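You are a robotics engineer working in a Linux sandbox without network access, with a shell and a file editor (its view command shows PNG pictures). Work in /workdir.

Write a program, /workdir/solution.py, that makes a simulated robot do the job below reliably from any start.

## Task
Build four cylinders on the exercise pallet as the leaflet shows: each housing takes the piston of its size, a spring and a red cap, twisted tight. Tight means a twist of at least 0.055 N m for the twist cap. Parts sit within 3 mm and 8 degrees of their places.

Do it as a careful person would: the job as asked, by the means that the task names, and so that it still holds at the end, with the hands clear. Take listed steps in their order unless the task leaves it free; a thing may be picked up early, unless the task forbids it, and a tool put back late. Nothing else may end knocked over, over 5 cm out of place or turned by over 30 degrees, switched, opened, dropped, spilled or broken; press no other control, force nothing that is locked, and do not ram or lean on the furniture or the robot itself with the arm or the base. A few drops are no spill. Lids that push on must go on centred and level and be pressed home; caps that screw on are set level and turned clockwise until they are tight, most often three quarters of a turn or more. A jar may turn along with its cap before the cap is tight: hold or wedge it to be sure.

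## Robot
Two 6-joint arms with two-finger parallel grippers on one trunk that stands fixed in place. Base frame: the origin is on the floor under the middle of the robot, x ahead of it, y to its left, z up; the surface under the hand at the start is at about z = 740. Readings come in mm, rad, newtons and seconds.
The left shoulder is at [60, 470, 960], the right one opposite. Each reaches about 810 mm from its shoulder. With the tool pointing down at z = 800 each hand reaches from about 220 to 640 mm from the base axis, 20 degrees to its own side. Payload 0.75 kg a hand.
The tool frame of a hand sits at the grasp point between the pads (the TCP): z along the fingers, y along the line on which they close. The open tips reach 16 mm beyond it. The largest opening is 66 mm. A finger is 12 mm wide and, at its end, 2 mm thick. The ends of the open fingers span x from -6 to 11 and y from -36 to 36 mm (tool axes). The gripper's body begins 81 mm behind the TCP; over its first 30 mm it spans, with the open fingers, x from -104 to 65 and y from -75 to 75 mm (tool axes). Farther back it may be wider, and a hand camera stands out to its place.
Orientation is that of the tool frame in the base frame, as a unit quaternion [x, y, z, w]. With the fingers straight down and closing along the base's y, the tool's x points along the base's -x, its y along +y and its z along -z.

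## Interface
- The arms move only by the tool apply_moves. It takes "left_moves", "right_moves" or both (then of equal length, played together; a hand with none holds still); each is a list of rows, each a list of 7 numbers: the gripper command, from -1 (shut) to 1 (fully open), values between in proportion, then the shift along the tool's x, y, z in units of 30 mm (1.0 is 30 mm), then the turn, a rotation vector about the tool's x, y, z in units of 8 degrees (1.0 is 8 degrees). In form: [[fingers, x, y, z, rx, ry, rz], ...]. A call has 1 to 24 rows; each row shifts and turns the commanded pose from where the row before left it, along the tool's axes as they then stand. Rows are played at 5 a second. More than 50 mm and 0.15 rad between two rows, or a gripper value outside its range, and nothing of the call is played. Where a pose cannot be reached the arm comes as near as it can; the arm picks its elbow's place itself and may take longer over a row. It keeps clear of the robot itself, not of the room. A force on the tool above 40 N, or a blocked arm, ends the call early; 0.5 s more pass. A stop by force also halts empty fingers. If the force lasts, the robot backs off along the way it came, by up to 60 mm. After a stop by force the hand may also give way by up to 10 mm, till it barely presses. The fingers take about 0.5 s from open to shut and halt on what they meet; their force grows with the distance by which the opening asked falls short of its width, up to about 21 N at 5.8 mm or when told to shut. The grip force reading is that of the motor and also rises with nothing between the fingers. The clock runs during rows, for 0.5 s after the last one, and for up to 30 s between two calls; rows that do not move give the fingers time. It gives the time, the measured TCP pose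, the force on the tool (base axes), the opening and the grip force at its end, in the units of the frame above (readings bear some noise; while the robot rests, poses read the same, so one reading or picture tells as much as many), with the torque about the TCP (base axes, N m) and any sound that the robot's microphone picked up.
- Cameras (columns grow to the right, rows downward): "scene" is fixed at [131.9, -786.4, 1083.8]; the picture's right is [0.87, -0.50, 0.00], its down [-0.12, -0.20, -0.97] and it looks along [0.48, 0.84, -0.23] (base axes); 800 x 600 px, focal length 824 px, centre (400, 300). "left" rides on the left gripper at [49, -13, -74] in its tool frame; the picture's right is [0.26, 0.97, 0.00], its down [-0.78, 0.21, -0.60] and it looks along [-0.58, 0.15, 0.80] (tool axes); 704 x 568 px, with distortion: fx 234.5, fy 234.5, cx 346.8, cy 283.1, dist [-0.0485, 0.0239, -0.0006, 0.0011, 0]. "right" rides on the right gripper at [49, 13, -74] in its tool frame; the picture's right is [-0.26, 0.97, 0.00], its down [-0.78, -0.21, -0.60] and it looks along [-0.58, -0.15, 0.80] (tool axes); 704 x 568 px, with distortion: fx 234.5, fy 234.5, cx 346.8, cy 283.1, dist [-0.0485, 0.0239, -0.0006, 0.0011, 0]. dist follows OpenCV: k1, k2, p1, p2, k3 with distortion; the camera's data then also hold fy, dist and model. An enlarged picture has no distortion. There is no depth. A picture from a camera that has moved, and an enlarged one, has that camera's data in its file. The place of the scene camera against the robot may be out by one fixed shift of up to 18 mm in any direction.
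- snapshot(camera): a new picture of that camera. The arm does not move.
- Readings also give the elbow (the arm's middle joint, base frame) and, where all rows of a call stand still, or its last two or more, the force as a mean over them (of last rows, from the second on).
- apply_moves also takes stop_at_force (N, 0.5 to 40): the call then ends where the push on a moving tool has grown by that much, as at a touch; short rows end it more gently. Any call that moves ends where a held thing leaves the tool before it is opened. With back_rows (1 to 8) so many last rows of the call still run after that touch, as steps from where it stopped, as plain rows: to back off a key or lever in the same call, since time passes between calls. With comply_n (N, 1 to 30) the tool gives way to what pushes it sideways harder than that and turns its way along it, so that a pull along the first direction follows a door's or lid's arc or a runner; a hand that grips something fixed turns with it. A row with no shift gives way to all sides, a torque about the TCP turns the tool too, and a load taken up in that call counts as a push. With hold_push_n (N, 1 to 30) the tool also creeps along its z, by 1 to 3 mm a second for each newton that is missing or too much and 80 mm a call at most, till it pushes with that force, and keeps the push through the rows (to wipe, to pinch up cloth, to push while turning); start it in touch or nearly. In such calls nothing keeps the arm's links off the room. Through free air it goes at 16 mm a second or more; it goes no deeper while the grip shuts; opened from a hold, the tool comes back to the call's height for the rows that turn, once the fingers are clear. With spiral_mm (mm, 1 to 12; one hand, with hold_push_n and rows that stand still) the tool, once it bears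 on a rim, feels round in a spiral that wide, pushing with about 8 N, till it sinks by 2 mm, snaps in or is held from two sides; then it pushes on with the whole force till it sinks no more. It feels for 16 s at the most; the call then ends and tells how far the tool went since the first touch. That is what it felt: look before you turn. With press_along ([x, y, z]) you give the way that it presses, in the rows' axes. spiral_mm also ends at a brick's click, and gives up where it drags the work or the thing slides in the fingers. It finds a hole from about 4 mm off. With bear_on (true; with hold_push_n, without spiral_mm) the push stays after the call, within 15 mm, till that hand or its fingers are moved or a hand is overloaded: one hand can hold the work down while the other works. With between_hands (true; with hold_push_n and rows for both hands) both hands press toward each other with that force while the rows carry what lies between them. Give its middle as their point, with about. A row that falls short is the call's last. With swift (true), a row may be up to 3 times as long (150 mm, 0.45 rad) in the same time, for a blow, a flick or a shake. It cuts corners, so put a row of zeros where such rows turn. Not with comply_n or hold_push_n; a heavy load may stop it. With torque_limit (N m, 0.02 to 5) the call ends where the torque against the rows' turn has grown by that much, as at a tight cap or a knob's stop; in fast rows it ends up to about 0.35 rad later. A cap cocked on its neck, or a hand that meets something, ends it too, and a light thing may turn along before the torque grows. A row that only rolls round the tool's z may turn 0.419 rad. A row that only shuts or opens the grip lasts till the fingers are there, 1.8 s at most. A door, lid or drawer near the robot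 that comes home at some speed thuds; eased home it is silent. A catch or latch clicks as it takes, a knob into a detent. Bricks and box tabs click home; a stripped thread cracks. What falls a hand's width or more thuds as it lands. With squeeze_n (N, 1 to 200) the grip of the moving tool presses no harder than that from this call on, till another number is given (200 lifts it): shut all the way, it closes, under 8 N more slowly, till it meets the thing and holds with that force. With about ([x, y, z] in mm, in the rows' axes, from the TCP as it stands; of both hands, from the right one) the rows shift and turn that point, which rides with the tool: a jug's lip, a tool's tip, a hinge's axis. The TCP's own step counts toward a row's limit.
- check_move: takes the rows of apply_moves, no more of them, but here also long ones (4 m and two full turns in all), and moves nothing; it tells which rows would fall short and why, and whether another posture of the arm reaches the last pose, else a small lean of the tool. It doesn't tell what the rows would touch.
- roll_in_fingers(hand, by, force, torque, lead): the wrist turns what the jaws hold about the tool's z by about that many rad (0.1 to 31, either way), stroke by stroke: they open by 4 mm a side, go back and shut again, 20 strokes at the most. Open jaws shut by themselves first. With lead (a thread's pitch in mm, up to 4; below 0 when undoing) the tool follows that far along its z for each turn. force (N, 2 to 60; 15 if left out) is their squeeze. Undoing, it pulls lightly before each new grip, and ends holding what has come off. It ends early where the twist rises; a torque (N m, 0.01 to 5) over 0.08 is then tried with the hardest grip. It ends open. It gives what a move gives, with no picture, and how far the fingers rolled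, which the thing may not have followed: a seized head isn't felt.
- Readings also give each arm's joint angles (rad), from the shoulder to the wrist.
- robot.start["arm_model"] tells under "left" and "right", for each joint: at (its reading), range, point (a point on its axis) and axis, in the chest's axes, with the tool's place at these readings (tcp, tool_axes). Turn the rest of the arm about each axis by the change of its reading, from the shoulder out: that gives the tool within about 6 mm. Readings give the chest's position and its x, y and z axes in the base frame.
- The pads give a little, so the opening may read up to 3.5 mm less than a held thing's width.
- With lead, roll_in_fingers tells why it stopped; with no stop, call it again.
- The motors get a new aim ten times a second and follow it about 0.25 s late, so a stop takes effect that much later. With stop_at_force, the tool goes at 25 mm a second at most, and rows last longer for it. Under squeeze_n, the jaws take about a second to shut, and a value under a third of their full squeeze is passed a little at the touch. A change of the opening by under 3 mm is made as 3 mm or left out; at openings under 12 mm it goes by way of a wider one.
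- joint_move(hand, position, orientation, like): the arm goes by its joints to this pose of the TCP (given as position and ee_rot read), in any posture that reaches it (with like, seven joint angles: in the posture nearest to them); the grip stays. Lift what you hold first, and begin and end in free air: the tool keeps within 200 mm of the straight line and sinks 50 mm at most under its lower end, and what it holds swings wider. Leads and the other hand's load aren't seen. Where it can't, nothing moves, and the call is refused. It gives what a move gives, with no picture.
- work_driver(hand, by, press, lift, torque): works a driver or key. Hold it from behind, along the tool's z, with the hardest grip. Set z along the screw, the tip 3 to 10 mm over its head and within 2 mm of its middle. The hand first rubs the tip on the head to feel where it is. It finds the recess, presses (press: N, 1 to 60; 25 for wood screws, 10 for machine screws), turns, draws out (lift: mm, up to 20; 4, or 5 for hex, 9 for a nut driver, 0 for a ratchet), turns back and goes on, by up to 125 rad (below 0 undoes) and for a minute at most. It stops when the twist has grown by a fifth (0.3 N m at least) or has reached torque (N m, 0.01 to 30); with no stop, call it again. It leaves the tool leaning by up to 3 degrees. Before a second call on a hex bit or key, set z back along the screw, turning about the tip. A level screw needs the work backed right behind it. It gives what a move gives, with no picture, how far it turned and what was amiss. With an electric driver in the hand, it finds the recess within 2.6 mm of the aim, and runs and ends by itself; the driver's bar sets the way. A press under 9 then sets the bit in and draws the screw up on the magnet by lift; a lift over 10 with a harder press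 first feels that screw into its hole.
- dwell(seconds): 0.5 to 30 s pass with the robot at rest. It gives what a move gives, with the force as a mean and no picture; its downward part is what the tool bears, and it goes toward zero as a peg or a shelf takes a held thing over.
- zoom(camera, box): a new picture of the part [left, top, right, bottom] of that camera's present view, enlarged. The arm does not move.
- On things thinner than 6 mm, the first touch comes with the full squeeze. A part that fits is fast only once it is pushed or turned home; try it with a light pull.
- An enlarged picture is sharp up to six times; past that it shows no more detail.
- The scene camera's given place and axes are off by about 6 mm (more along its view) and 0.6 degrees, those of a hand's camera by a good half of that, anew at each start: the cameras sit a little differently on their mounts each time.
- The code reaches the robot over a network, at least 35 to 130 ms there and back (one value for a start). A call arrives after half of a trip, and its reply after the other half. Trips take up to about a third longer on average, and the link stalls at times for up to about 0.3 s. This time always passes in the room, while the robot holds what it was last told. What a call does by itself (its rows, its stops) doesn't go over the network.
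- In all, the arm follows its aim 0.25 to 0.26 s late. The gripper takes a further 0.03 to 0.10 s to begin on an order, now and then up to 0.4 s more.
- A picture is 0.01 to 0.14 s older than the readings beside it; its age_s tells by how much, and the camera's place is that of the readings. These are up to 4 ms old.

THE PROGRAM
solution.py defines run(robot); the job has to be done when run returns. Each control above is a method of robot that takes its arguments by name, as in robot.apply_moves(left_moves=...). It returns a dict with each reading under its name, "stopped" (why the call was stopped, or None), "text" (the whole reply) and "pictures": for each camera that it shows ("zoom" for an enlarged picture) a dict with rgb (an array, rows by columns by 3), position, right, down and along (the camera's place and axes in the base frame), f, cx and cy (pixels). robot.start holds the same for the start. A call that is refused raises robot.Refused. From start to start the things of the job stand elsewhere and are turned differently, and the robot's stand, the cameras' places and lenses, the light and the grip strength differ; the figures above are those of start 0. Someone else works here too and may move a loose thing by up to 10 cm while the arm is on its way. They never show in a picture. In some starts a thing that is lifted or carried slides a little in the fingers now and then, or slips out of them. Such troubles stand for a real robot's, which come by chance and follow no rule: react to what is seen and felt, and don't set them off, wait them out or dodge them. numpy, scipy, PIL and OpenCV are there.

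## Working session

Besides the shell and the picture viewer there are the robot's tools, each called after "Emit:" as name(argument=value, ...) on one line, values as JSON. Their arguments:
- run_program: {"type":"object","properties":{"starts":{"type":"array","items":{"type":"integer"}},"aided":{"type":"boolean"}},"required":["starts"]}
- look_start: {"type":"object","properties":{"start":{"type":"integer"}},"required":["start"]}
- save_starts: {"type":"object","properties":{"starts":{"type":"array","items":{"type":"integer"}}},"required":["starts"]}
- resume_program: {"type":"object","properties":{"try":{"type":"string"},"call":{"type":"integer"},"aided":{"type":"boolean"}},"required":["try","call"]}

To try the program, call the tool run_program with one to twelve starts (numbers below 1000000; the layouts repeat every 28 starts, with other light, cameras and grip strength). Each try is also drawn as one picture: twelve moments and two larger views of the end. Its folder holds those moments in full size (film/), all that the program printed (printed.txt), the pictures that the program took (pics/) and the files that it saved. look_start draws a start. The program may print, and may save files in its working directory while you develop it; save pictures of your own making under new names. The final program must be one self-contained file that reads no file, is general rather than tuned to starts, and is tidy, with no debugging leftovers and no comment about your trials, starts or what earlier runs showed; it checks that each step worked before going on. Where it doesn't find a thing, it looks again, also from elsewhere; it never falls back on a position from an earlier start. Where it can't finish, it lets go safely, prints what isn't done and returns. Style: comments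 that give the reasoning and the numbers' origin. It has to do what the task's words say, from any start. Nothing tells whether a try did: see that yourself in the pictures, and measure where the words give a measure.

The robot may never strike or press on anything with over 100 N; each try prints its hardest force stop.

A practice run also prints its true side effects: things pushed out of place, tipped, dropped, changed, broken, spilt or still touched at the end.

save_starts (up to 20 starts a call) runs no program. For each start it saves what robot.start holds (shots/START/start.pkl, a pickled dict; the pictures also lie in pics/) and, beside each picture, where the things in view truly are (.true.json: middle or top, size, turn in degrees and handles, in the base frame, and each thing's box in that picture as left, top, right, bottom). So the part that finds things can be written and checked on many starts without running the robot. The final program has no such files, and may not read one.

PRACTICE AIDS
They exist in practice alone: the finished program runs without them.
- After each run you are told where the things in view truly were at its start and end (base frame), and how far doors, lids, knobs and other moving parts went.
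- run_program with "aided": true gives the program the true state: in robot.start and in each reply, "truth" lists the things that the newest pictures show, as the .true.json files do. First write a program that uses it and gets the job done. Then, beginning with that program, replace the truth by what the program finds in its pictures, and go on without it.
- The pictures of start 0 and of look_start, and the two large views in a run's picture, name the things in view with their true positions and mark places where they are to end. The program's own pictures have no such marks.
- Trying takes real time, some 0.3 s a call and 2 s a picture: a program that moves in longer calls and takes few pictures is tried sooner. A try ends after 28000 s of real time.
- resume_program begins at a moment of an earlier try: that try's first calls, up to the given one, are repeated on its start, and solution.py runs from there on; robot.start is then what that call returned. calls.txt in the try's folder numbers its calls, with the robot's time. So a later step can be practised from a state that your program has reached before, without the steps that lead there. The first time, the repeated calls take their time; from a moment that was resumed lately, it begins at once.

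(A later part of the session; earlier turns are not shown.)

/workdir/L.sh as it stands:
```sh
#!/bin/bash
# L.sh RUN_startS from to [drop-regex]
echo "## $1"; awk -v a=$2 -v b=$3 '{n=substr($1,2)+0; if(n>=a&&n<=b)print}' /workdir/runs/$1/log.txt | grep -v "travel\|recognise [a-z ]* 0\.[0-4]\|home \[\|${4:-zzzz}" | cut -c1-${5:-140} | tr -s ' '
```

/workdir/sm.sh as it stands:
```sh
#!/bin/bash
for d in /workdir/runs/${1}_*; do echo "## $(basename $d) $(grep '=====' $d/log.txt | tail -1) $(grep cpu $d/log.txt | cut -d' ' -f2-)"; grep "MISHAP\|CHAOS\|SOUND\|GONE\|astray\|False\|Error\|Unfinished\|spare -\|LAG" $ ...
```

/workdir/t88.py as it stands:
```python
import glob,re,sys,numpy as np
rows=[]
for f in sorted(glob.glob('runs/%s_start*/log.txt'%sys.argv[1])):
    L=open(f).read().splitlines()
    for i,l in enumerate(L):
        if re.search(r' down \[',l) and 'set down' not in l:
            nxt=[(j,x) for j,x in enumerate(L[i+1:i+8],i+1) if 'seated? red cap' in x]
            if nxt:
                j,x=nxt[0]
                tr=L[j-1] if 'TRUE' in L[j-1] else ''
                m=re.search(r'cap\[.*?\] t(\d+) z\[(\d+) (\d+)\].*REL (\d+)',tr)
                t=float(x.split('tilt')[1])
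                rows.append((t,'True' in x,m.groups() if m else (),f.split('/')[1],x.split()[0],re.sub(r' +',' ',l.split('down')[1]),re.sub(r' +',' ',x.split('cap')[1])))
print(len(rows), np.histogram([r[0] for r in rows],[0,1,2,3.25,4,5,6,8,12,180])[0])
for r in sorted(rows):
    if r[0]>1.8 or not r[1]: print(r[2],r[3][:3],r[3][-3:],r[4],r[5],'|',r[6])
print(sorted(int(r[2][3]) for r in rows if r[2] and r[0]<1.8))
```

Emit:
run_program(starts=[316,317,318,319,320,321,322,323,324,325,326,327], aided=true)

```text
start 316: the program ran to its end; ended at 1081 s after 716 calls; force stops 0; side effects: none; picture: runs/064_start316/film.png
truly, at the start (base frame, mm): narrow housing middle [585.0, 333.0, 760.0], turned 167.0 degrees; narrow piston middle [689.0, 360.0, 746.0], turned -80.0 degrees; piston spring middle [478.0, -383.0, 748.0], turned -130.0 degrees; wide housing middle [476.0, 242.0, 760.0], turned 32.0 degrees; wide piston middle [571.0, 401.0, 760.0], turned -169.0 degrees; piston spring middle [504.0, -195.0, 756.0], turned 150.0 degrees; wide housing middle [624.0, 436.0, 760.0], turned 168.0 degrees; wide piston middle [469.0, 307.0, 760.0], turned -62.0 degrees; piston spring middle [411.0, -263.0, 748.0], turned -122.0 degrees; wide housing middle [673.0, 197.0, 758.0], turned -104.0 degrees; wide piston middle [542.0, 227.0, 760.0], turned -80.0 degrees; piston spring middle [498.0, -320.0, 756.0], turned -49.0 degrees; twist cap middle [610.0, -126.0, 762.0], turned -90.0 degrees; twist cap middle [610.0, -195.0, 762.0], turned -65.0 degrees; twist cap middle [610.0, -265.0, 762.0], turned -40.0 degrees; twist cap middle [610.0, -334.0, 762.0], turned -15.0 degrees
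truly, at the end (base frame, mm): narrow housing middle [576.0, 68.0, 801.0], turned 111.0 degrees; wide housing middle [576.0, 0.0, 801.0], turned 132.0 degrees; wide piston middle [465.0, 0.0, 804.0], turned 172.0 degrees; wide housing middle [466.0, 69.0, 801.0], turned 121.0 degrees; wide housing middle [465.0, 0.0, 801.0], turned -162.0 degrees; twist cap middle [576.0, 68.0, 814.0], turned -67.0 degrees; twist cap middle [576.0, 0.0, 814.0], turned -137.0 degrees; twist cap middle [466.0, 69.0, 814.0], turned -82.0 degrees; twist cap middle [465.0, 0.0, 814.0], turned -30.0 degrees; hose plug middle [498.0, -422.0, 746.0], turned -90.0 degrees; hose plug middle [498.0, 492.0, 746.0], turned 90.0 degrees; housing board middle [565.0, 300.0, 744.0], turned -90.0 degrees; cap board middle [566.0, -227.0, 753.0], turned -90.0 degrees; hose plug middle [498.0, 528.0, 746.0], turned -90.0 degrees; hose plug middle [498.0, 557.0, 746.0], turned 90.0 degrees; air hose middle [601.0, -440.0, 743.0]
The far left cylinder is built; its cap took 0.10 N m.
The far right cylinder is built; its cap took 0.09 N m.
The near left cylinder is built; its cap took 0.08 N m.
The near right cylinder is built; its cap took 0.12 N m.
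DONE
calls 716 real 1225

start 317: the program ran to its end; ended at 1040 s after 697 calls; force stops 0; side effects: none; picture: runs/064_start317/film.png
truly, at the start (base frame, mm): narrow housing middle [586.0, 373.0, 760.0], turned 52.0 degrees; narrow piston middle [487.0, 235.0, 760.0], turned 50.0 degrees; piston spring middle [524.0, -180.0, 756.0], turned 20.0 degrees; wide housing middle [484.0, 331.0, 760.0], turned -166.0 degrees; wide piston middle [604.0, 178.0, 760.0], turned -130.0 degrees; piston spring middle [665.0, -371.0, 756.0], turned 16.0 degrees; wide housing middle [671.0, 418.0, 759.0], turned -155.0 degrees; wide piston middle [432.0, 404.0, 747.0], turned -142.0 degrees; piston spring middle [509.0, -257.0, 756.0], turned -159.0 degrees; wide housing middle [585.0, 238.0, 760.0], turned 154.0 degrees; wide piston middle [525.0, 196.0, 760.0], turned -90.0 degrees; piston spring middle [443.0, -240.0, 748.0], turned -64.0 degrees; twist cap middle [626.0, -135.0, 762.0], turned -92.0 degrees; twist cap middle [623.0, -205.0, 762.0], turned -67.0 degrees; twist cap middle [620.0, -274.0, 762.0], turned -42.0 degrees; twist cap middle [618.0, -344.0, 762.0], turned -17.0 degrees
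truly, at the end (base frame, mm): narrow housing middle [576.0, 68.0, 801.0], turned -22.0 degrees; wide housing middle [576.0, 1.0, 801.0], turned -75.0 degrees; piston spring middle [463.0, 1.0, 804.0], turned 47.0 degrees; wide housing middle [464.0, 0.0, 801.0], turned 145.0 degrees; wide piston middle [464.0, 1.0, 804.0], turned -128.0 degrees; wide housing middle [466.0, 69.0, 801.0], turned 140.0 degrees; twist cap middle [576.0, 68.0, 814.0], turned -131.0 degrees; twist cap middle [576.0, 1.0, 814.0], turned -90.0 degrees; twist cap middle [466.0, 69.0, 814.0], turned -35.0 degrees; twist cap middle [464.0, 0.0, 814.0], turned -37.0 degrees; hose plug middle [498.0, -422.0, 746.0], turned -90.0 degrees; hose plug middle [498.0, 492.0, 746.0], turned 90.0 degrees; housing board middle [565.0, 300.0, 744.0], turned -90.0 degrees; hose plug middle [498.0, 528.0, 746.0], turned -90.0 degrees; cap board middle [578.0, -236.0, 753.0], turned -92.0 degrees; hose plug middle [498.0, 557.0, 746.0], turned 90.0 degrees
The far left cylinder is built; its cap took 0.10 N m.
The far right cylinder is built; its cap took 0.06 N m.
The near left cylinder is built; its cap took 0.14 N m.
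The near right cylinder is built; its cap took 0.10 N m.
DONE
calls 697 real 1189

start 318: the program ran to its end; ended at 930 s after 638 calls; force stops 0; side effects: none; picture: runs/064_start318/film.png
truly, at the start (base frame, mm): narrow housing middle [665.0, 344.0, 758.0], turned -164.0 degrees; narrow piston middle [465.0, 447.0, 752.0], turned 110.0 degrees; piston spring middle [486.0, -193.0, 756.0], turned 89.0 degrees; wide housing middle [460.0, 190.0, 760.0], turned -4.0 degrees; wide piston middle [502.0, 430.0, 760.0], turned -147.0 degrees; piston spring middle [662.0, -102.0, 756.0], turned 60.0 degrees; wide housing middle [567.0, 420.0, 760.0], turned 88.0 degrees; wide piston middle [471.0, 324.0, 760.0], turned -98.0 degrees; piston spring middle [427.0, -337.0, 748.0], turned -57.0 degrees; wide housing middle [596.0, 218.0, 760.0], turned 26.0 degrees; wide piston middle [530.0, 224.0, 760.0], turned 98.0 degrees; piston spring middle [439.0, -257.0, 748.0], turned -12.0 degrees; twist cap middle [612.0, -134.0, 762.0], turned -90.0 degrees; twist cap middle [613.0, -204.0, 762.0], turned -65.0 degrees; twist cap middle [613.0, -274.0, 762.0], turned -40.0 degrees; twist cap middle [613.0, -343.0, 762.0], turned -15.0 degrees
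truly, at the end (base frame, mm): narrow housing middle [576.0, 67.0, 801.0], turned 153.0 degrees; narrow piston middle [576.0, 67.0, 804.0], turned -153.0 degrees; wide housing middle [577.0, 0.0, 801.0], turned 99.0 degrees; wide piston middle [466.0, 1.0, 804.0], turned 127.0 degrees; wide housing middle [465.0, 0.0, 801.0], turned 32.0 degrees; wide piston middle [466.0, 69.0, 804.0], turned -124.0 degrees; wide housing middle [466.0, 69.0, 801.0], turned -7.0 degrees; wide piston middle [577.0, 0.0, 804.0], turned 6.0 degrees; twist cap middle [576.0, 67.0, 814.0], turned -120.0 degrees; twist cap middle [577.0, 0.0, 814.0], turned -71.0 degrees; twist cap middle [466.0, 69.0, 814.0], turned -35.0 degrees; twist cap middle [465.0, 0.0, 814.0], turned -32.0 degrees; hose plug middle [498.0, -422.0, 746.0], turned -90.0 degrees; housing board middle [555.0, 295.0, 744.0], turned -90.0 degrees; hose plug middle [498.0, -487.0, 746.0], turned -90.0 degrees; hose plug middle [498.0, 492.0, 746.0], turned 90.0 degrees
The far left cylinder is built; its cap took 0.13 N m.
The far right cylinder is built; its cap took 0.10 N m.
The near left cylinder is built; its cap took 0.12 N m.
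The near right cylinder is built; its cap took 0.13 N m.
DONE
calls 638 real 1072

start 319: the program ran to its end; ended at 1137 s after 756 calls; force stops 0; side effects: none; picture: runs/064_start319/film.png
truly, at the start (base frame, mm): narrow housing middle [676.0, 430.0, 758.0], turned 180.0 degrees; narrow piston middle [438.0, 276.0, 746.0], turned 123.0 degrees; piston spring middle [540.0, -290.0, 756.0], turned 137.0 degrees; wide housing middle [460.0, 219.0, 759.0], turned 76.0 degrees; wide piston middle [627.0, 186.0, 760.0], turned 122.0 degrees; piston spring middle [535.0, -229.0, 756.0], turned 6.0 degrees; wide housing middle [634.0, 365.0, 760.0], turned 84.0 degrees; wide piston middle [524.0, 284.0, 760.0], turned 151.0 degrees; piston spring middle [416.0, -288.0, 748.0], turned -61.0 degrees; wide housing middle [623.0, 276.0, 760.0], turned -3.0 degrees; wide piston middle [524.0, 326.0, 760.0], turned 113.0 degrees; piston spring middle [478.0, -207.0, 756.0], turned 24.0 degrees; twist cap middle [610.0, -126.0, 762.0], turned -90.0 degrees; twist cap middle [610.0, -195.0, 762.0], turned -65.0 degrees; twist cap middle [610.0, -265.0, 762.0], turned -40.0 degrees; twist cap middle [610.0, -334.0, 762.0], turned -15.0 degrees
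truly, at the end (base frame, mm): narrow housing middle [575.0, 68.0, 801.0], turned 124.0 degrees; narrow piston middle [575.0, 68.0, 804.0], turned -70.0 degrees; wide housing middle [576.0, 1.0, 801.0], turned -154.0 degrees; wide piston middle [466.0, 69.0, 804.0], turned 102.0 degrees; wide housing middle [466.0, 1.0, 801.0], turned 44.0 degrees; wide piston middle [577.0, 1.0, 804.0], turned 54.0 degrees; wide housing middle [465.0, 68.0, 801.0], turned -39.0 degrees; wide piston middle [466.0, 1.0, 804.0], turned 103.0 degrees; twist cap middle [575.0, 68.0, 814.0], turned -67.0 degrees; twist cap middle [576.0, 1.0, 814.0], turned -131.0 degrees; twist cap middle [465.0, 68.0, 814.0], turned -81.0 degrees; twist cap middle [466.0, 1.0, 814.0], turned -45.0 degrees; hose plug middle [498.0, -422.0, 746.0], turned -90.0 degrees; housing board middle [567.0, 299.0, 744.0], turned -90.0 degrees; hose plug middle [498.0, 492.0, 746.0], turned 90.0 degrees; cap board middle [566.0, -229.0, 753.0], turned -90.0 degrees
The far left cylinder is built; its cap took 0.10 N m.
The far right cylinder is built; its cap took 0.07 N m.
The near left cylinder is built; its cap took 0.09 N m.
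The near right cylinder is built; its cap took 0.10 N m.
DONE
calls 756 real 1357

start 320: the program ran to its end; ended at 1096 s after 740 calls; force stops 0; side effects: none; picture: runs/064_start320/film.png
truly, at the start (base frame, mm): narrow housing middle [471.0, 285.0, 760.0], turned 147.0 degrees; narrow piston middle [677.0, 161.0, 746.0], turned 117.0 degrees; piston spring middle [670.0, -173.0, 756.0], turned -35.0 degrees; wide housing middle [638.0, 411.0, 760.0], turned 146.0 degrees; wide piston middle [477.0, 227.0, 760.0], turned 90.0 degrees; piston spring middle [562.0, -393.0, 747.0], turned 1.0 degrees; wide housing middle [544.0, 395.0, 760.0], turned -60.0 degrees; wide piston middle [470.0, 377.0, 760.0], turned -80.0 degrees; piston spring middle [456.0, -226.0, 748.0], turned -31.0 degrees; wide housing middle [579.0, 259.0, 760.0], turned 131.0 degrees; wide piston middle [623.0, 315.0, 760.0], turned -92.0 degrees; piston spring middle [530.0, -214.0, 756.0], turned -113.0 degrees; twist cap middle [617.0, -134.0, 762.0], turned -91.0 degrees; twist cap middle [615.0, -204.0, 762.0], turned -66.0 degrees; twist cap middle [614.0, -274.0, 762.0], turned -41.0 degrees; twist cap middle [612.0, -343.0, 762.0], turned -16.0 degrees
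truly, at the end (base frame, mm): narrow housing middle [576.0, 67.0, 801.0], turned -105.0 degrees; wide housing middle [576.0, 0.0, 801.0], turned 55.0 degrees; piston spring middle [467.0, 0.0, 804.0], turned -13.0 degrees; wide housing middle [466.0, 0.0, 801.0], turned -100.0 degrees; wide housing middle [465.0, 68.0, 801.0], turned 112.0 degrees; wide piston middle [466.0, 0.0, 804.0], turned -130.0 degrees; twist cap middle [576.0, 0.0, 814.0], turned -65.0 degrees; twist cap middle [465.0, 68.0, 814.0], turned -39.0 degrees; twist cap middle [466.0, 0.0, 814.0], turned -33.0 degrees; hose plug middle [498.0, -422.0, 746.0], turned -90.0 degrees; housing board middle [555.0, 282.0, 744.0], turned -94.0 degrees; cap board middle [572.0, -236.0, 753.0], turned -92.0 degrees; air hose middle [601.0, -440.0, 743.0]; air hose middle [601.0, -505.0, 743.0]; air hose middle [601.0, 510.0, 743.0]; exercise pallet middle [521.0, 34.0, 772.0], turned -90.0 degrees
The far left cylinder is built; its cap took 0.11 N m.
The far right cylinder is built; its cap took 0.14 N m.
The near left cylinder is built; its cap took 0.10 N m.
The near right cylinder is built; its cap took 0.09 N m.
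DONE
calls 740 real 1266

start 321: the program ran to its end; ended at 1095 s after 736 calls; force stops 0; side effects: none; picture: runs/064_start321/film.png
truly, at the start (base frame, mm): narrow housing middle [459.0, 401.0, 759.0], turned 164.0 degrees; narrow piston middle [548.0, 295.0, 760.0], turned 121.0 degrees; piston spring middle [544.0, -328.0, 756.0], turned -101.0 degrees; wide housing middle [470.0, 289.0, 760.0], turned 165.0 degrees; wide piston middle [522.0, 370.0, 760.0], turned -130.0 degrees; piston spring middle [663.0, -152.0, 756.0], turned -155.0 degrees; wide housing middle [617.0, 433.0, 760.0], turned 94.0 degrees; wide piston middle [511.0, 234.0, 760.0], turned -169.0 degrees; piston spring middle [470.0, -308.0, 756.0], turned -164.0 degrees; wide housing middle [593.0, 204.0, 760.0], turned 173.0 degrees; wide piston middle [434.0, 238.0, 747.0], turned 96.0 degrees; piston spring middle [470.0, -244.0, 756.0], turned 142.0 degrees; twist cap middle [610.0, -131.0, 762.0], turned -89.0 degrees; twist cap middle [611.0, -200.0, 762.0], turned -64.0 degrees; twist cap middle [612.0, -270.0, 762.0], turned -39.0 degrees; twist cap middle [612.0, -340.0, 762.0], turned -14.0 degrees
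truly, at the end (base frame, mm): narrow housing middle [576.0, 68.0, 801.0], turned -118.0 degrees; narrow piston middle [576.0, 68.0, 804.0], turned 120.0 degrees; wide housing middle [576.0, 1.0, 801.0], turned -84.0 degrees; wide piston middle [466.0, 2.0, 804.0], turned 161.0 degrees; wide housing middle [465.0, 2.0, 801.0], turned 39.0 degrees; wide housing middle [466.0, 69.0, 801.0], turned 104.0 degrees; twist cap middle [576.0, 68.0, 814.0], turned -112.0 degrees; twist cap middle [576.0, 1.0, 814.0], turned -75.0 degrees; twist cap middle [466.0, 69.0, 814.0], turned -61.0 degrees; twist cap middle [465.0, 2.0, 814.0], turned -29.0 degrees; hose plug middle [498.0, -422.0, 746.0], turned -90.0 degrees; housing board middle [565.0, 300.0, 744.0], turned -90.0 degrees; hose plug middle [498.0, 492.0, 746.0], turned 90.0 degrees; cap board middle [568.0, -234.0, 753.0], turned -90.0 degrees; hose plug middle [498.0, 528.0, 746.0], turned -90.0 degrees; hose plug middle [498.0, 557.0, 746.0], turned 90.0 degrees
The far left cylinder is built; its cap took 0.11 N m.
The far right cylinder is built; its cap took 0.08 N m.
Not sure: the near left cap is on and was turned, but not felt to be tight.
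The near right cylinder is built; its cap took 0.16 N m.
DONE
calls 736 real 1237

start 322: the program ran to its end; ended at 1174 s after 784 calls; force stops 0; side effects: none; picture: runs/064_start322/film.png
truly, at the start (base frame, mm): narrow housing middle [454.0, 283.0, 758.0], turned -128.0 degrees; narrow piston middle [479.0, 352.0, 760.0], turned -155.0 degrees; piston spring middle [536.0, -167.0, 756.0], turned 127.0 degrees; wide housing middle [480.0, 410.0, 760.0], turned -139.0 degrees; wide piston middle [699.0, 332.0, 747.0], turned -109.0 degrees; piston spring middle [656.0, -375.0, 756.0], turned 88.0 degrees; wide housing middle [557.0, 407.0, 760.0], turned -28.0 degrees; wide piston middle [611.0, 212.0, 760.0], turned -62.0 degrees; piston spring middle [492.0, -226.0, 756.0], turned 18.0 degrees; wide housing middle [606.0, 307.0, 760.0], turned 104.0 degrees; wide piston middle [641.0, 422.0, 760.0], turned -168.0 degrees; piston spring middle [462.0, -308.0, 756.0], turned -162.0 degrees; twist cap middle [606.0, -143.0, 762.0], turned -90.0 degrees; twist cap middle [606.0, -213.0, 762.0], turned -65.0 degrees; twist cap middle [606.0, -283.0, 762.0], turned -40.0 degrees; twist cap middle [606.0, -352.0, 762.0], turned -15.0 degrees
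truly, at the end (base frame, mm): narrow housing middle [576.0, 67.0, 801.0], turned -4.0 degrees; wide housing middle [576.0, 0.0, 801.0], turned -35.0 degrees; wide housing middle [465.0, 0.0, 801.0], turned -67.0 degrees; wide housing middle [465.0, 68.0, 801.0], turned 87.0 degrees; wide piston middle [465.0, 0.0, 804.0], turned 153.0 degrees; twist cap middle [576.0, 67.0, 814.0], turned -73.0 degrees; twist cap middle [576.0, 0.0, 814.0], turned -42.0 degrees; twist cap middle [465.0, 68.0, 814.0], turned -33.0 degrees; twist cap middle [465.0, 0.0, 814.0], turned -32.0 degrees; hose plug middle [498.0, -422.0, 746.0], turned -90.0 degrees; hose plug middle [498.0, 492.0, 746.0], turned 90.0 degrees; housing board middle [567.0, 309.0, 744.0], turned -92.0 degrees; cap board middle [562.0, -247.0, 753.0], turned -90.0 degrees; hose plug middle [498.0, 528.0, 746.0], turned -90.0 degrees; hose plug middle [498.0, 557.0, 746.0], turned 90.0 degrees; air hose middle [601.0, -440.0, 743.0]
The far left cylinder is built; its cap took 0.15 N m.
The far right cylinder is built; its cap took 0.09 N m.
The near left cylinder is built; its cap took 0.12 N m.
The near right cylinder is built; its cap took 0.14 N m.
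DONE
calls 784 real 1272

start 323: the program ran to its end; ended at 1270 s after 854 calls; force stops 0; side effects: none; picture: runs/064_start323/film.png
truly, at the start (base frame, mm): narrow housing middle [640.0, 268.0, 760.0], turned 87.0 degrees; narrow piston middle [553.0, 278.0, 760.0], turned -25.0 degrees; piston spring middle [463.0, -393.0, 747.0], turned 175.0 degrees; wide housing middle [460.0, 388.0, 759.0], turned 180.0 degrees; wide piston middle [434.0, 433.0, 747.0], turned 109.0 degrees; piston spring middle [552.0, -350.0, 756.0], turned 163.0 degrees; wide housing middle [608.0, 344.0, 760.0], turned 4.0 degrees; wide piston middle [551.0, 467.0, 747.0], turned 7.0 degrees; piston spring middle [466.0, -292.0, 756.0], turned -150.0 degrees; wide housing middle [533.0, 222.0, 760.0], turned 15.0 degrees; wide piston middle [482.0, 198.0, 760.0], turned 84.0 degrees; piston spring middle [519.0, -282.0, 756.0], turned -142.0 degrees; twist cap middle [604.0, -123.0, 762.0], turned -89.0 degrees; twist cap middle [605.0, -193.0, 762.0], turned -64.0 degrees; twist cap middle [606.0, -262.0, 762.0], turned -39.0 degrees; twist cap middle [608.0, -332.0, 762.0], turned -14.0 degrees
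truly, at the end (base frame, mm): narrow housing middle [576.0, 68.0, 801.0], turned 59.0 degrees; wide housing middle [576.0, 1.0, 801.0], turned 44.0 degrees; wide housing middle [465.0, 2.0, 801.0], turned -52.0 degrees; wide piston middle [465.0, 2.0, 804.0], turned -81.0 degrees; wide housing middle [464.0, 70.0, 801.0], turned -20.0 degrees; twist cap middle [464.0, 70.0, 814.0], turned -109.0 degrees; twist cap middle [576.0, 1.0, 814.0], turned -130.0 degrees; twist cap middle [576.0, 68.0, 814.0], turned -37.0 degrees; twist cap middle [465.0, 2.0, 814.0], turned -30.0 degrees; hose plug middle [498.0, -422.0, 746.0], turned -90.0 degrees; hose plug middle [498.0, -458.0, 746.0], turned 90.0 degrees; housing board middle [565.0, 300.0, 744.0], turned -90.0 degrees; hose plug middle [498.0, 492.0, 746.0], turned 90.0 degrees; cap board middle [562.0, -228.0, 753.0], turned -89.0 degrees; hose plug middle [498.0, 528.0, 746.0], turned -90.0 degrees; hose plug middle [498.0, 557.0, 746.0], turned 90.0 degrees
The far left cylinder is built; its cap took 0.13 N m.
The far right cylinder is built; its cap took 0.11 N m.
The near left cylinder is built; its cap took 0.15 N m.
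The near right cylinder is built; its cap took 0.11 N m.
DONE
calls 854 real 1528

start 324: the program ran to its end; ended at 1148 s after 762 calls; force stops 0; side effects: none; picture: runs/064_start324/film.png
truly, at the start (base frame, mm): narrow housing middle [623.0, 308.0, 760.0], turned -153.0 degrees; narrow piston middle [691.0, 430.0, 746.0], turned -102.0 degrees; piston spring middle [670.0, -266.0, 747.0], turned -90.0 degrees; wide housing middle [592.0, 227.0, 760.0], turned 88.0 degrees; wide piston middle [452.0, 282.0, 755.0], turned 106.0 degrees; piston spring middle [480.0, -181.0, 756.0], turned 141.0 degrees; wide housing middle [492.0, 412.0, 760.0], turned 49.0 degrees; wide piston middle [561.0, 338.0, 760.0], turned -104.0 degrees; piston spring middle [460.0, -317.0, 756.0], turned 16.0 degrees; wide housing middle [503.0, 215.0, 760.0], turned 161.0 degrees; wide piston middle [469.0, 321.0, 760.0], turned -169.0 degrees; piston spring middle [503.0, -304.0, 756.0], turned -39.0 degrees; twist cap middle [597.0, -126.0, 762.0], turned -90.0 degrees; twist cap middle [598.0, -196.0, 762.0], turned -65.0 degrees; twist cap middle [598.0, -265.0, 762.0], turned -40.0 degrees; twist cap middle [598.0, -335.0, 762.0], turned -15.0 degrees
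truly, at the end (base frame, mm): narrow housing middle [575.0, 68.0, 801.0], turned 179.0 degrees; narrow piston middle [575.0, 68.0, 804.0], turned 116.0 degrees; piston spring middle [466.0, -1.0, 804.0], turned 117.0 degrees; wide housing middle [576.0, 1.0, 801.0], turned -15.0 degrees; wide housing middle [465.0, 0.0, 801.0], turned -20.0 degrees; wide piston middle [465.0, 0.0, 804.0], turned -140.0 degrees; wide housing middle [465.0, 69.0, 801.0], turned 126.0 degrees; twist cap middle [575.0, 68.0, 814.0], turned -122.0 degrees; twist cap middle [576.0, 1.0, 814.0], turned -86.0 degrees; twist cap middle [465.0, 69.0, 814.0], turned -24.0 degrees; twist cap middle [465.0, 0.0, 814.0], turned -16.0 degrees; hose plug middle [498.0, -422.0, 746.0], turned -90.0 degrees; hose plug middle [498.0, -458.0, 746.0], turned 90.0 degrees; housing board middle [563.0, 301.0, 744.0], turned -87.0 degrees; hose plug middle [498.0, 492.0, 746.0], turned 90.0 degrees; cap board middle [554.0, -229.0, 753.0], turned -90.0 degrees
The far left cylinder is built; its cap took 0.08 N m.
The far right cylinder is built; its cap took 0.08 N m.
The near left cylinder is built; its cap took 0.09 N m.
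The near right cylinder is built; its cap took 0.12 N m.
DONE
calls 762 real 1278

start 325: the program ran to its end; ended at 1030 s after 700 calls; force stops 0; side effects: none; picture: runs/064_start325/film.png
truly, at the start (base frame, mm): narrow housing middle [634.0, 345.0, 760.0], turned -45.0 degrees; narrow piston middle [482.0, 318.0, 760.0], turned -82.0 degrees; piston spring middle [481.0, -115.0, 756.0], turned 17.0 degrees; wide housing middle [664.0, 236.0, 760.0], turned -171.0 degrees; wide piston middle [525.0, 482.0, 760.0], turned -93.0 degrees; piston spring middle [680.0, -275.0, 747.0], turned -90.0 degrees; wide housing middle [637.0, 436.0, 760.0], turned -42.0 degrees; wide piston middle [593.0, 280.0, 760.0], turned -134.0 degrees; piston spring middle [497.0, -209.0, 756.0], turned 129.0 degrees; wide housing middle [453.0, 386.0, 758.0], turned 128.0 degrees; wide piston middle [474.0, 466.0, 760.0], turned 62.0 degrees; piston spring middle [445.0, -297.0, 747.0], turned 91.0 degrees; twist cap middle [610.0, -76.0, 762.0], turned -90.0 degrees; twist cap middle [610.0, -145.0, 762.0], turned -65.0 degrees; twist cap middle [610.0, -215.0, 762.0], turned -40.0 degrees; twist cap middle [610.0, -284.0, 762.0], turned -15.0 degrees
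truly, at the end (base frame, mm): wide housing middle [575.0, 51.0, 801.0], turned 171.0 degrees; wide piston middle [464.0, 52.0, 804.0], turned -163.0 degrees; wide housing middle [464.0, 52.0, 801.0], turned -118.0 degrees; wide housing middle [465.0, 120.0, 801.0], turned -115.0 degrees; twist cap middle [575.0, 51.0, 814.0], turned -63.0 degrees; twist cap middle [465.0, 120.0, 814.0], turned -122.0 degrees; twist cap middle [464.0, 52.0, 814.0], turned -66.0 degrees; hose plug middle [498.0, -372.0, 746.0], turned -90.0 degrees; hose plug middle [498.0, -408.0, 746.0], turned 90.0 degrees; housing board middle [565.0, 351.0, 744.0], turned -88.0 degrees; hose plug middle [498.0, 542.0, 746.0], turned 90.0 degrees; air hose middle [601.0, -390.0, 743.0]; cap board middle [567.0, -177.0, 753.0], turned -90.0 degrees; exercise pallet middle [520.0, 85.0, 772.0], turned -90.0 degrees; air hose middle [601.0, -455.0, 743.0]; hose plug middle [498.0, 578.0, 746.0], turned -90.0 degrees
The far left cylinder is built; its cap took 0.07 N m.
The far right cylinder is built; its cap took 0.10 N m.
The near left cylinder is built; its cap took 0.14 N m.
Not sure: the near right cap is on and was turned, but not felt to be tight.
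DONE
calls 700 real 1162

start 326: the program ran to its end; ended at 929 s after 625 calls; force stops 0; side effects: none; picture: runs/064_start326/film.png
truly, at the start (base frame, mm): narrow housing middle [502.0, 360.0, 760.0], turned -46.0 degrees; narrow piston middle [594.0, 382.0, 760.0], turned 28.0 degrees; piston spring middle [472.0, -170.0, 756.0], turned 125.0 degrees; wide housing middle [477.0, 448.0, 759.0], turned -90.0 degrees; wide piston middle [517.0, 229.0, 760.0], turned 136.0 degrees; piston spring middle [527.0, -140.0, 756.0], turned 163.0 degrees; wide housing middle [570.0, 445.0, 759.0], turned -40.0 degrees; wide piston middle [646.0, 233.0, 760.0], turned 85.0 degrees; piston spring middle [502.0, -296.0, 756.0], turned 71.0 degrees; wide housing middle [457.0, 274.0, 758.0], turned -93.0 degrees; wide piston middle [613.0, 163.0, 760.0], turned 82.0 degrees; piston spring middle [499.0, -260.0, 756.0], turned 171.0 degrees; twist cap middle [612.0, -133.0, 762.0], turned -93.0 degrees; twist cap middle [608.0, -203.0, 762.0], turned -68.0 degrees; twist cap middle [604.0, -272.0, 762.0], turned -43.0 degrees; twist cap middle [600.0, -342.0, 762.0], turned -18.0 degrees
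truly, at the end (base frame, mm): narrow housing middle [575.0, 68.0, 801.0], turned -122.0 degrees; narrow piston middle [575.0, 68.0, 804.0], turned -25.0 degrees; wide housing middle [576.0, 1.0, 801.0], turned 134.0 degrees; wide piston middle [577.0, 1.0, 804.0], turned 40.0 degrees; wide housing middle [465.0, 2.0, 801.0], turned 174.0 degrees; wide piston middle [465.0, 2.0, 804.0], turned 45.0 degrees; wide housing middle [465.0, 70.0, 801.0], turned 33.0 degrees; piston spring middle [466.0, 3.0, 804.0], turned -176.0 degrees; twist cap middle [575.0, 68.0, 814.0], turned -94.0 degrees; twist cap middle [576.0, 1.0, 814.0], turned -74.0 degrees; twist cap middle [465.0, 70.0, 814.0], turned -84.0 degrees; twist cap middle [465.0, 2.0, 814.0], turned -35.0 degrees; hose plug middle [498.0, -422.0, 746.0], turned -90.0 degrees; housing board middle [565.0, 300.0, 744.0], turned -90.0 degrees; hose plug middle [498.0, 492.0, 746.0], turned 90.0 degrees; hose plug middle [498.0, -523.0, 746.0], turned 90.0 degrees
The far left cylinder is built; its cap took 0.06 N m.
The far right cylinder is built; its cap took 0.10 N m.
The near left cylinder is built; its cap took 0.09 N m.
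The near right cylinder is built; its cap took 0.17 N m.
DONE
calls 625 real 1076

start 327: the program ran to its end; ended at 1056 s after 702 calls; force stops 0; side effects: none; picture: runs/064_start327/film.png
truly, at the start (base frame, mm): narrow housing middle [677.0, 424.0, 758.0], turned 78.0 degrees; narrow piston middle [575.0, 334.0, 760.0], turned 157.0 degrees; piston spring middle [537.0, -163.0, 756.0], turned -171.0 degrees; wide housing middle [471.0, 260.0, 760.0], turned 130.0 degrees; wide piston middle [611.0, 395.0, 760.0], turned 62.0 degrees; piston spring middle [525.0, -195.0, 756.0], turned -90.0 degrees; wide housing middle [578.0, 451.0, 758.0], turned -103.0 degrees; wide piston middle [646.0, 131.0, 747.0], turned -164.0 degrees; piston spring middle [431.0, -230.0, 748.0], turned 154.0 degrees; wide housing middle [624.0, 339.0, 760.0], turned -79.0 degrees; wide piston middle [472.0, 200.0, 760.0], turned -71.0 degrees; piston spring middle [492.0, -283.0, 756.0], turned 82.0 degrees; twist cap middle [610.0, -126.0, 762.0], turned -90.0 degrees; twist cap middle [610.0, -195.0, 762.0], turned -65.0 degrees; twist cap middle [610.0, -265.0, 762.0], turned -40.0 degrees; twist cap middle [610.0, -334.0, 762.0], turned -15.0 degrees
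truly, at the end (base frame, mm): narrow housing middle [576.0, 68.0, 801.0], turned 37.0 degrees; narrow piston middle [577.0, 67.0, 804.0], turned 164.0 degrees; wide housing middle [576.0, 1.0, 801.0], turned -122.0 degrees; wide piston middle [465.0, 1.0, 804.0], turned 1.0 degrees; wide housing middle [465.0, 1.0, 801.0], turned 113.0 degrees; wide piston middle [466.0, 69.0, 804.0], turned -19.0 degrees; wide housing middle [466.0, 69.0, 801.0], turned -114.0 degrees; wide piston middle [576.0, 1.0, 804.0], turned 9.0 degrees; twist cap middle [576.0, 1.0, 814.0], turned -118.0 degrees; twist cap middle [576.0, 68.0, 814.0], turned -60.0 degrees; twist cap middle [466.0, 69.0, 814.0], turned -80.0 degrees; twist cap middle [465.0, 1.0, 814.0], turned -31.0 degrees; hose plug middle [498.0, -422.0, 746.0], turned -90.0 degrees; housing board middle [565.0, 300.0, 744.0], turned -90.0 degrees; hose plug middle [498.0, 492.0, 746.0], turned 90.0 degrees; cap board middle [568.0, -230.0, 753.0], turned -90.0 degrees
The far left cylinder is built; its cap took 0.07 N m.
The far right cylinder is built; its cap took 0.07 N m.
The near left cylinder is built; its cap took 0.08 N m.
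The near right cylinder is built; its cap took 0.14 N m.
DONE
calls 702 real 1230
```

```bash
cd /workdir; ./sm.sh 064 130 8; python3 t88.py 064
```

```text
## 064_start316 #715 ===== end t 1077 real 1223 cpu 130.53
9.68 3|9.49 4|8.02 3|12.25 3|
## 064_start317 #696 ===== end t 1036 real 1187 cpu 134.40
#150 MISHAP the brass piston is not where it was
#372   down [ 3.   0.2 25.5] spare -1.53 tilt [-8.8  0. ]
10.00 3|6.07 4|13.68 3|9.79 3|
## 064_start318 #637 ===== end t 925 real 1070 cpu 112.90
12.68 3|9.65 3|12.29 3|12.76 3|
## 064_start319 #755 ===== end t 1132 real 1355 cpu 158.01
#61 MISHAP the silver housing is not where it was
#429   down [ 2.8  1.1 25.8] spare -2.01 tilt [-8.1 -0. ]
#442   down [ 2.6 -0.3 25.9] spare -2.12 tilt [-8.5  0.3]
10.01 3|6.81 3|9.24 3|10.38 3|
## 064_start320 #739 ===== end t 1092 real 1264 cpu 149.72
#149 MISHAP no way to grasp the brass piston
#202 MISHAP the fingers did not close on the brass piston
11.44 3|13.86 3|10.12 3|9.28 3|
## 064_start321 #735 ===== end t 1091 real 1235 cpu 132.91
#70 LAG left 20.61 0.03
#71  seated? silver housing False 0.72 [ 2.5 -2.3  1.2] tilt 0.14
#107 MISHAP the green housing is not where it was
11.31 3|8.31 4|5.66 6|15.68 3|
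## 064_start322 #783 ===== end t 1170 real 1270 cpu 132.99
#174   down [ 0.5  0.1 25.4] spare -6.38 tilt [ 3.7 -0.2]
#184   down [-0.9  0.2 25.1] spare -6.11 tilt [3.8 0.1]
#195   down [ 1.1  0.1 25.3] spare -6.32 tilt [ 3.6 -0.2]
#210   down [ 0.3 -0.7 25.5] spare -6.52 tilt [ 3.4 -0.1]
14.56 3|8.72 3|12.48 3|13.59 3|
## 064_start323 #853 ===== end t 1265 real 1525 cpu 174.16
#40   recognise brass piston 0.38 [460.6 388.1 730.6] tilt 23.10 low 716.32 out False
#666   down [ 1.8  0.  25. ] spare -0.32 tilt [1.9 0. ]
#681   down [ 2.2  0.4 26. ] spare -0.31 tilt [ 1.6 -0.4]
#697   down [ 3.2 -0.4 26.3] spare -0.24 tilt [ 3.9 -0.7]
#711   down [ 2.2 -0.2 25.2] spare -0.23 tilt [ 1.8 -0.3]
#812   down [-0.4  0.4 24.9] spare -0.17 tilt [ 2.3 -0.1]
12.99 3|10.83 3|15.45 3|10.96 3|
## 064_start324 #761 ===== end t 1143 real 1275 cpu 137.27
#69   down [1.5 1.1 5.4] spare -2.10 tilt [ 6.6 -0.4]
#239  seated? brass piston False 0.69 [-0.7  1.3 -1.9] tilt 0.00
#439   down [ 2.5  0.4 27.3] spare -3.48 tilt [-8.8  0.4]
8.12 3|8.09 4|9.04 3|12.49 3|
## 064_start325 #699 ===== end t 1025 real 1160 cpu 120.58
7.14 3|9.99 3|14.11 3|2.47 6|
## 064_start326 #624 ===== end t 924 real 1074 cpu 107.70
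6.10 3|9.70 3|9.31 3|16.88 3|
## 064_start327 #701 ===== end t 1051 real 1228 cpu 131.30
#259 MISHAP the blue piston is not where it was
7.26 3|7.35 4|7.51 3|14.43 3|
48 [41  1  0  1  5  0  0  0  0]
('4', '810', '821', '196') 064 326 #592  [ 0.3 0.3 23. ] spare 1.71 tilt [1.9 0.1] |  True 0.85 [ 1.2 -0. 1.3] tilt 3.36
('5', '809', '822', '314') 064 323 #752  [ 1.6 0.5 23. ] spare 1.66 tilt [2. 0.] |  True 0.82 [1.1 0.2 1.1] tilt 4.46
('5', '809', '822', '336') 064 321 #703  [ 1.2 -0.2 23. ] spare 1.71 tilt [-0.3 0.2] |  True 0.83 [1.4 0.8 1. ] tilt 4.47
('5', '809', '822', '80') 064 322 #748  [ 0.8 0.2 23.7] spare 1.10 tilt [ 2. -0.3] |  True 0.85 [1.2 0.3 1.5] tilt 4.70
('5', '809', '822', '234') 064 318 #504  [-0. 0.2 24.4] spare 0.33 tilt [1.6 0.2] |  True 0.68 [-0. -1.7 1.9] tilt 4.73
('5', '809', '822', '67') 064 319 #623  [-0.3 -0.2 22.1] spare 2.65 tilt [1.3 0.2] |  True 0.81 [ 0.1 -0.5 1.5] tilt 4.96
[3, 17, 29, 30, 38, 39, 45, 48, 49, 50, 53, 67, 72, 79, 103, 112, 112, 132, 136, 171, 178, 197, 201, 214, 223, 227, 230, 232, 240, 254, 255, 261, 285, 285, 288, 296, 309, 309, 317, 334, 336, 342]
```

```bash
cd /workdir && for s in 321 325; do grep "twist\|TRUE\|GAIN" runs/064_start$s/log.txt | cut -c1-150 | tr -s ' ' | awk '/TRUE/{print $1,$(NF-2),$NF, $6,$7,$8, $9,$10,$11,$12; next}{print}' | tail -$([ $s = 321 ] && echo 34 || echo 17); echo; done
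```

```text
#576 twist right lean 45.00 F [ 2. 1.6 25.3] [7.5 6.8]
#581 -81 9 z[789 814] cap[576 0] t0 z[810 818]
#585 twist right lean 45.00 F [ 4. 2.4 24.6] [ 7.5 6.8 19.4]
#589 -82 8 z[789 814] cap[576 1] t0 z[810 818]
#593 twist right lean 45.00 F [ 4.2 2.7 25.2] [ 7.5 6.8 19.4 15.1]
#595 GAIN 8.31 4
#596 -83 8 z[789 814] cap[576 1] t0 z[810 818]
#610 133 241 z[789 814] cap[461 54] t2 z[843 852]
#620 133 240 z[789 814] cap[466 70] t3 z[811 821]
#624 133 240 z[789 814] cap[466 69] t0 z[811 819]
#628 twist right lean 35.00 F [ 5.4 5. 24.8] [6.8]
#633 132 199 z[789 814] cap[466 69] t0 z[810 818]
#637 twist right lean 35.00 F [ 3.5 4.5 25.3] [ 6.8 16.1]
#641 131 195 z[789 814] cap[466 69] t0 z[810 818]
#645 twist right lean 35.00 F [ 4.8 4.4 23.9] [ 6.8 16.1 11. ]
#650 125 195 z[789 814] cap[465 70] t0 z[810 818]
#654 twist right lean 35.00 F [ 3.8 3.8 25.8] [ 6.8 16.1 11. 11.7]
#659 120 195 z[789 814] cap[466 69] t0 z[810 818]
#663 twist right lean 40.00 F [ 3.2 3.1 24.3] [ 6.8 16.1 11. 11.7 12.4]
#668 105 195 z[789 814] cap[465 69] t0 z[810 818]
#672 twist right lean 35.00 F [ 3.9 3.7 24.4] [ 6.8 16.1 11. 11.7 12.4 20.1]
#674 GAIN 5.66 6
#675 104 195 z[789 814] cap[466 69] t0 z[810 818]
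#690 44 336 z[789 814] cap[460 -16] t2 z[840 849]
#699 44 336 z[789 814] cap[465 2] t0 z[812 820]
#703 44 336 z[789 814] cap[465 2] t5 z[809 822]
#710 44 336 z[789 814] cap[465 1] t0 z[811 819]
#715 twist right lean 25.00 F [ 4.8 5.1 24.4] [1.9]
#720 43 291 z[789 814] cap[465 1] t0 z[810 818]
#724 twist right lean 25.00 F [ 2.1 1.4 26.2] [ 1.9 17.6]
#728 41 291 z[789 814] cap[465 1] t0 z[810 818]
#732 twist right lean 25.00 F [ 3.7 3.5 24.6] [ 1.9 17.6 17.9]
#734 GAIN 15.68 3
#735 39 292 z[789 814] cap[465 2] t0 z[810 818]

#619 -115 353 z[789 814] cap[465 120] t0 z[810 818]
#633 -74 111 z[789 814] cap[460 35] t2 z[841 850]
#642 -75 112 z[789 814] cap[465 52] t1 z[811 819]
#646 -75 112 z[789 814] cap[464 52] t0 z[811 819]
#650 twist right lean 30.00 F [ 4.3 6.4 22.7] [7.9]
#655 -77 69 z[789 814] cap[465 52] t0 z[810 818]
#659 twist right lean 30.00 F [ 6.7 6.4 22.8] [7.9 9.7]
#664 -94 53 z[789 814] cap[465 51] t0 z[810 818]
#668 twist right lean 30.00 F [ 4.1 3.3 24.4] [ 7.9 9.7 18.7]
#672 -95 52 z[789 814] cap[465 51] t0 z[810 818]
#677 twist right lean 30.00 F [ 1.1 -0.3 24.6] [ 7.9 9.7 18.7 7.5]
#682 -105 52 z[789 814] cap[464 51] t0 z[810 818]
#687 twist right lean 30.00 F [ 0. 0.5 24.6] [ 7.9 9.7 18.7 7.5 10. ]
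#692 -116 52 z[789 814] cap[464 52] t0 z[810 818]
#696 twist right lean 30.00 F [ 3.2 2.3 25.9] [ 7.9 9.7 18.7 7.5 10. 21.6]
#698 GAIN 2.47 6
#699 -118 52 z[789 814] cap[464 52] t0 z[810 818]
```

```bash
cd /workdir && ./L.sh 064_start322 158 250 'zzz' 125 | head -75
```

```text
## 064_start322
#160 watch brass piston 0.71 moved [-0.2 -0.3 -0.3] tilt 0.88 low 749.96
#161 shut miss [-1. 0.4 1.7] w 7.30
#165 held 0.73 slid [ 1.4 -0.8 -1.9] swung 1.95 pitch 31.75 w 7.30 y -0.67
#166 housing 0.71 [ 0.4 -1.3 1.2] n 310
#170 lower [-1.5 -0.2 25.6] push 0.00
#171 lower [ 0.2 -0.1 25.5] push 1.92
#172 lower [ 0.2 0. 25.4] push 3.82
#173 lower [ 0.5 0.1 25.4] push 5.83
#174 held 0.74 slid [-0. -0. -0.] swung 0.00 pitch 31.75 w 7.30 y -0.67
#174 down [ 0.5 0.1 25.4] spare -6.38 tilt [ 3.7 -0.2]
#177 held 0.74 slid [-0. 0.1 0.1] swung 0.08 pitch 31.77 w 7.30 y -0.64
#178 housing 0.67 [-0.1 -0.6 0.7] n 278
#180 lower [-2.2 -0. 25.5] push 0.00
#181 lower [-2. 0.1 25.4] push 1.95
#182 lower [-1.3 0.2 25.3] push 3.87
#183 lower [-0.9 0.2 25.1] push 5.67
#184 held 0.73 slid [0. 0. 0.] swung 0.00 pitch 31.77 w 7.30 y -0.64
#184 down [-0.9 0.2 25.1] spare -6.11 tilt [3.8 0.1]
#187 held 0.73 slid [ 0.1 0.1 -0.2] swung 0.41 pitch 32.06 w 7.30 y -0.62
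#188 housing 0.68 [ 0.5 -1.5 1. ] n 293
#191 lower [-1.6 -0.1 26.2] push 0.00
#192 lower [-1.5 0.1 25.8] push 1.59
#193 lower [ 0.1 0.2 25.7] push 3.50
#194 lower [ 1.1 0.1 25.3] push 5.17
#195 held 0.73 slid [ 0. -0. 0.] swung 0.00 pitch 32.06 w 7.30 y -0.62
#195 down [ 1.1 0.1 25.3] spare -6.32 tilt [ 3.6 -0.2]
#198 held 0.74 slid [-0. 0. 0.1] swung 0.09 pitch 32.13 w 7.30 y -0.59
#199 housing 0.68 [ 0.1 -1.2 1. ] n 289
#205 lower [-3.6 -1. 26.6] push 0.00
#206 lower [-2.6 -0.9 25.8] push 1.20
#207 lower [-2.4 -0.7 25.9] push 3.30
#208 lower [-0.4 -0.7 25.5] push 4.97
#209 lower [ 0.3 -0.7 25.5] push 6.99
#210 held 0.73 slid [ 0. -0. 0.] swung 0.00 pitch 32.13 w 7.30 y -0.59
#210 down [ 0.3 -0.7 25.5] spare -6.52 tilt [ 3.4 -0.1]
#213 held 0.76 slid [-0. -0.1 0. ] swung 0.27 pitch 31.99 w 7.30 y -0.58
#217 set down 0.41 tilt 1.20
#222 recognise brass piston 0.85 [349. -27.3 755.1] tilt 0.58 low 742.80 out True
#222 grasp left cost 1.15 lean 30.00 pitch 30.00 way [ 0.5 -0.4 -1. ] span 8.50 open 24.50
#224 watch brass piston 0.80 moved [-0. 0.3 -2.6] tilt 1.20 low 740.15
#228 watch brass piston 0.71 moved [ 0.2 -0.4 -0.7] tilt 1.25 low 739.45
#229 shut miss [0.7 0.6 0.7] w 7.30
#232 held 0.74 slid [-0.2 -0.6 -0.7] swung 0.38 pitch 30.39 w 7.30 y -0.61
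#233 housing 0.71 [ 0.3 -1.1 1.2] n 304
#237 lower [-1.7 -0.3 25.8] push 0.00
#238 lower [-1.9 -0.1 24.8] push 1.05
#239 lower [-1.3 0. 21.5] push -0.26
#240 lower [-1. -0.1 20.1] push 0.33
#241 lower [ 2.2 -0.1 18.2] push 0.40
#242 lower [ 2. 0.1 16.9] push 1.15
#243 lower [ 2.1 0.1 17. ] push 3.15
#244 held 0.20 slid [0. 0. 0.] swung 0.00 pitch 30.39 w 7.30 y -0.61
#244 down [ 2.1 0.1 17. ] spare 2.05 tilt [ 4. -0.2]
#247 housing 0.76 [-0.1 -1.3 1.1] n 397
#248 seated? brass piston True 0.70 [-0.2 0.2 -0.2] tilt 0.00
#248 ===== 1 far right t 380 real 383
```

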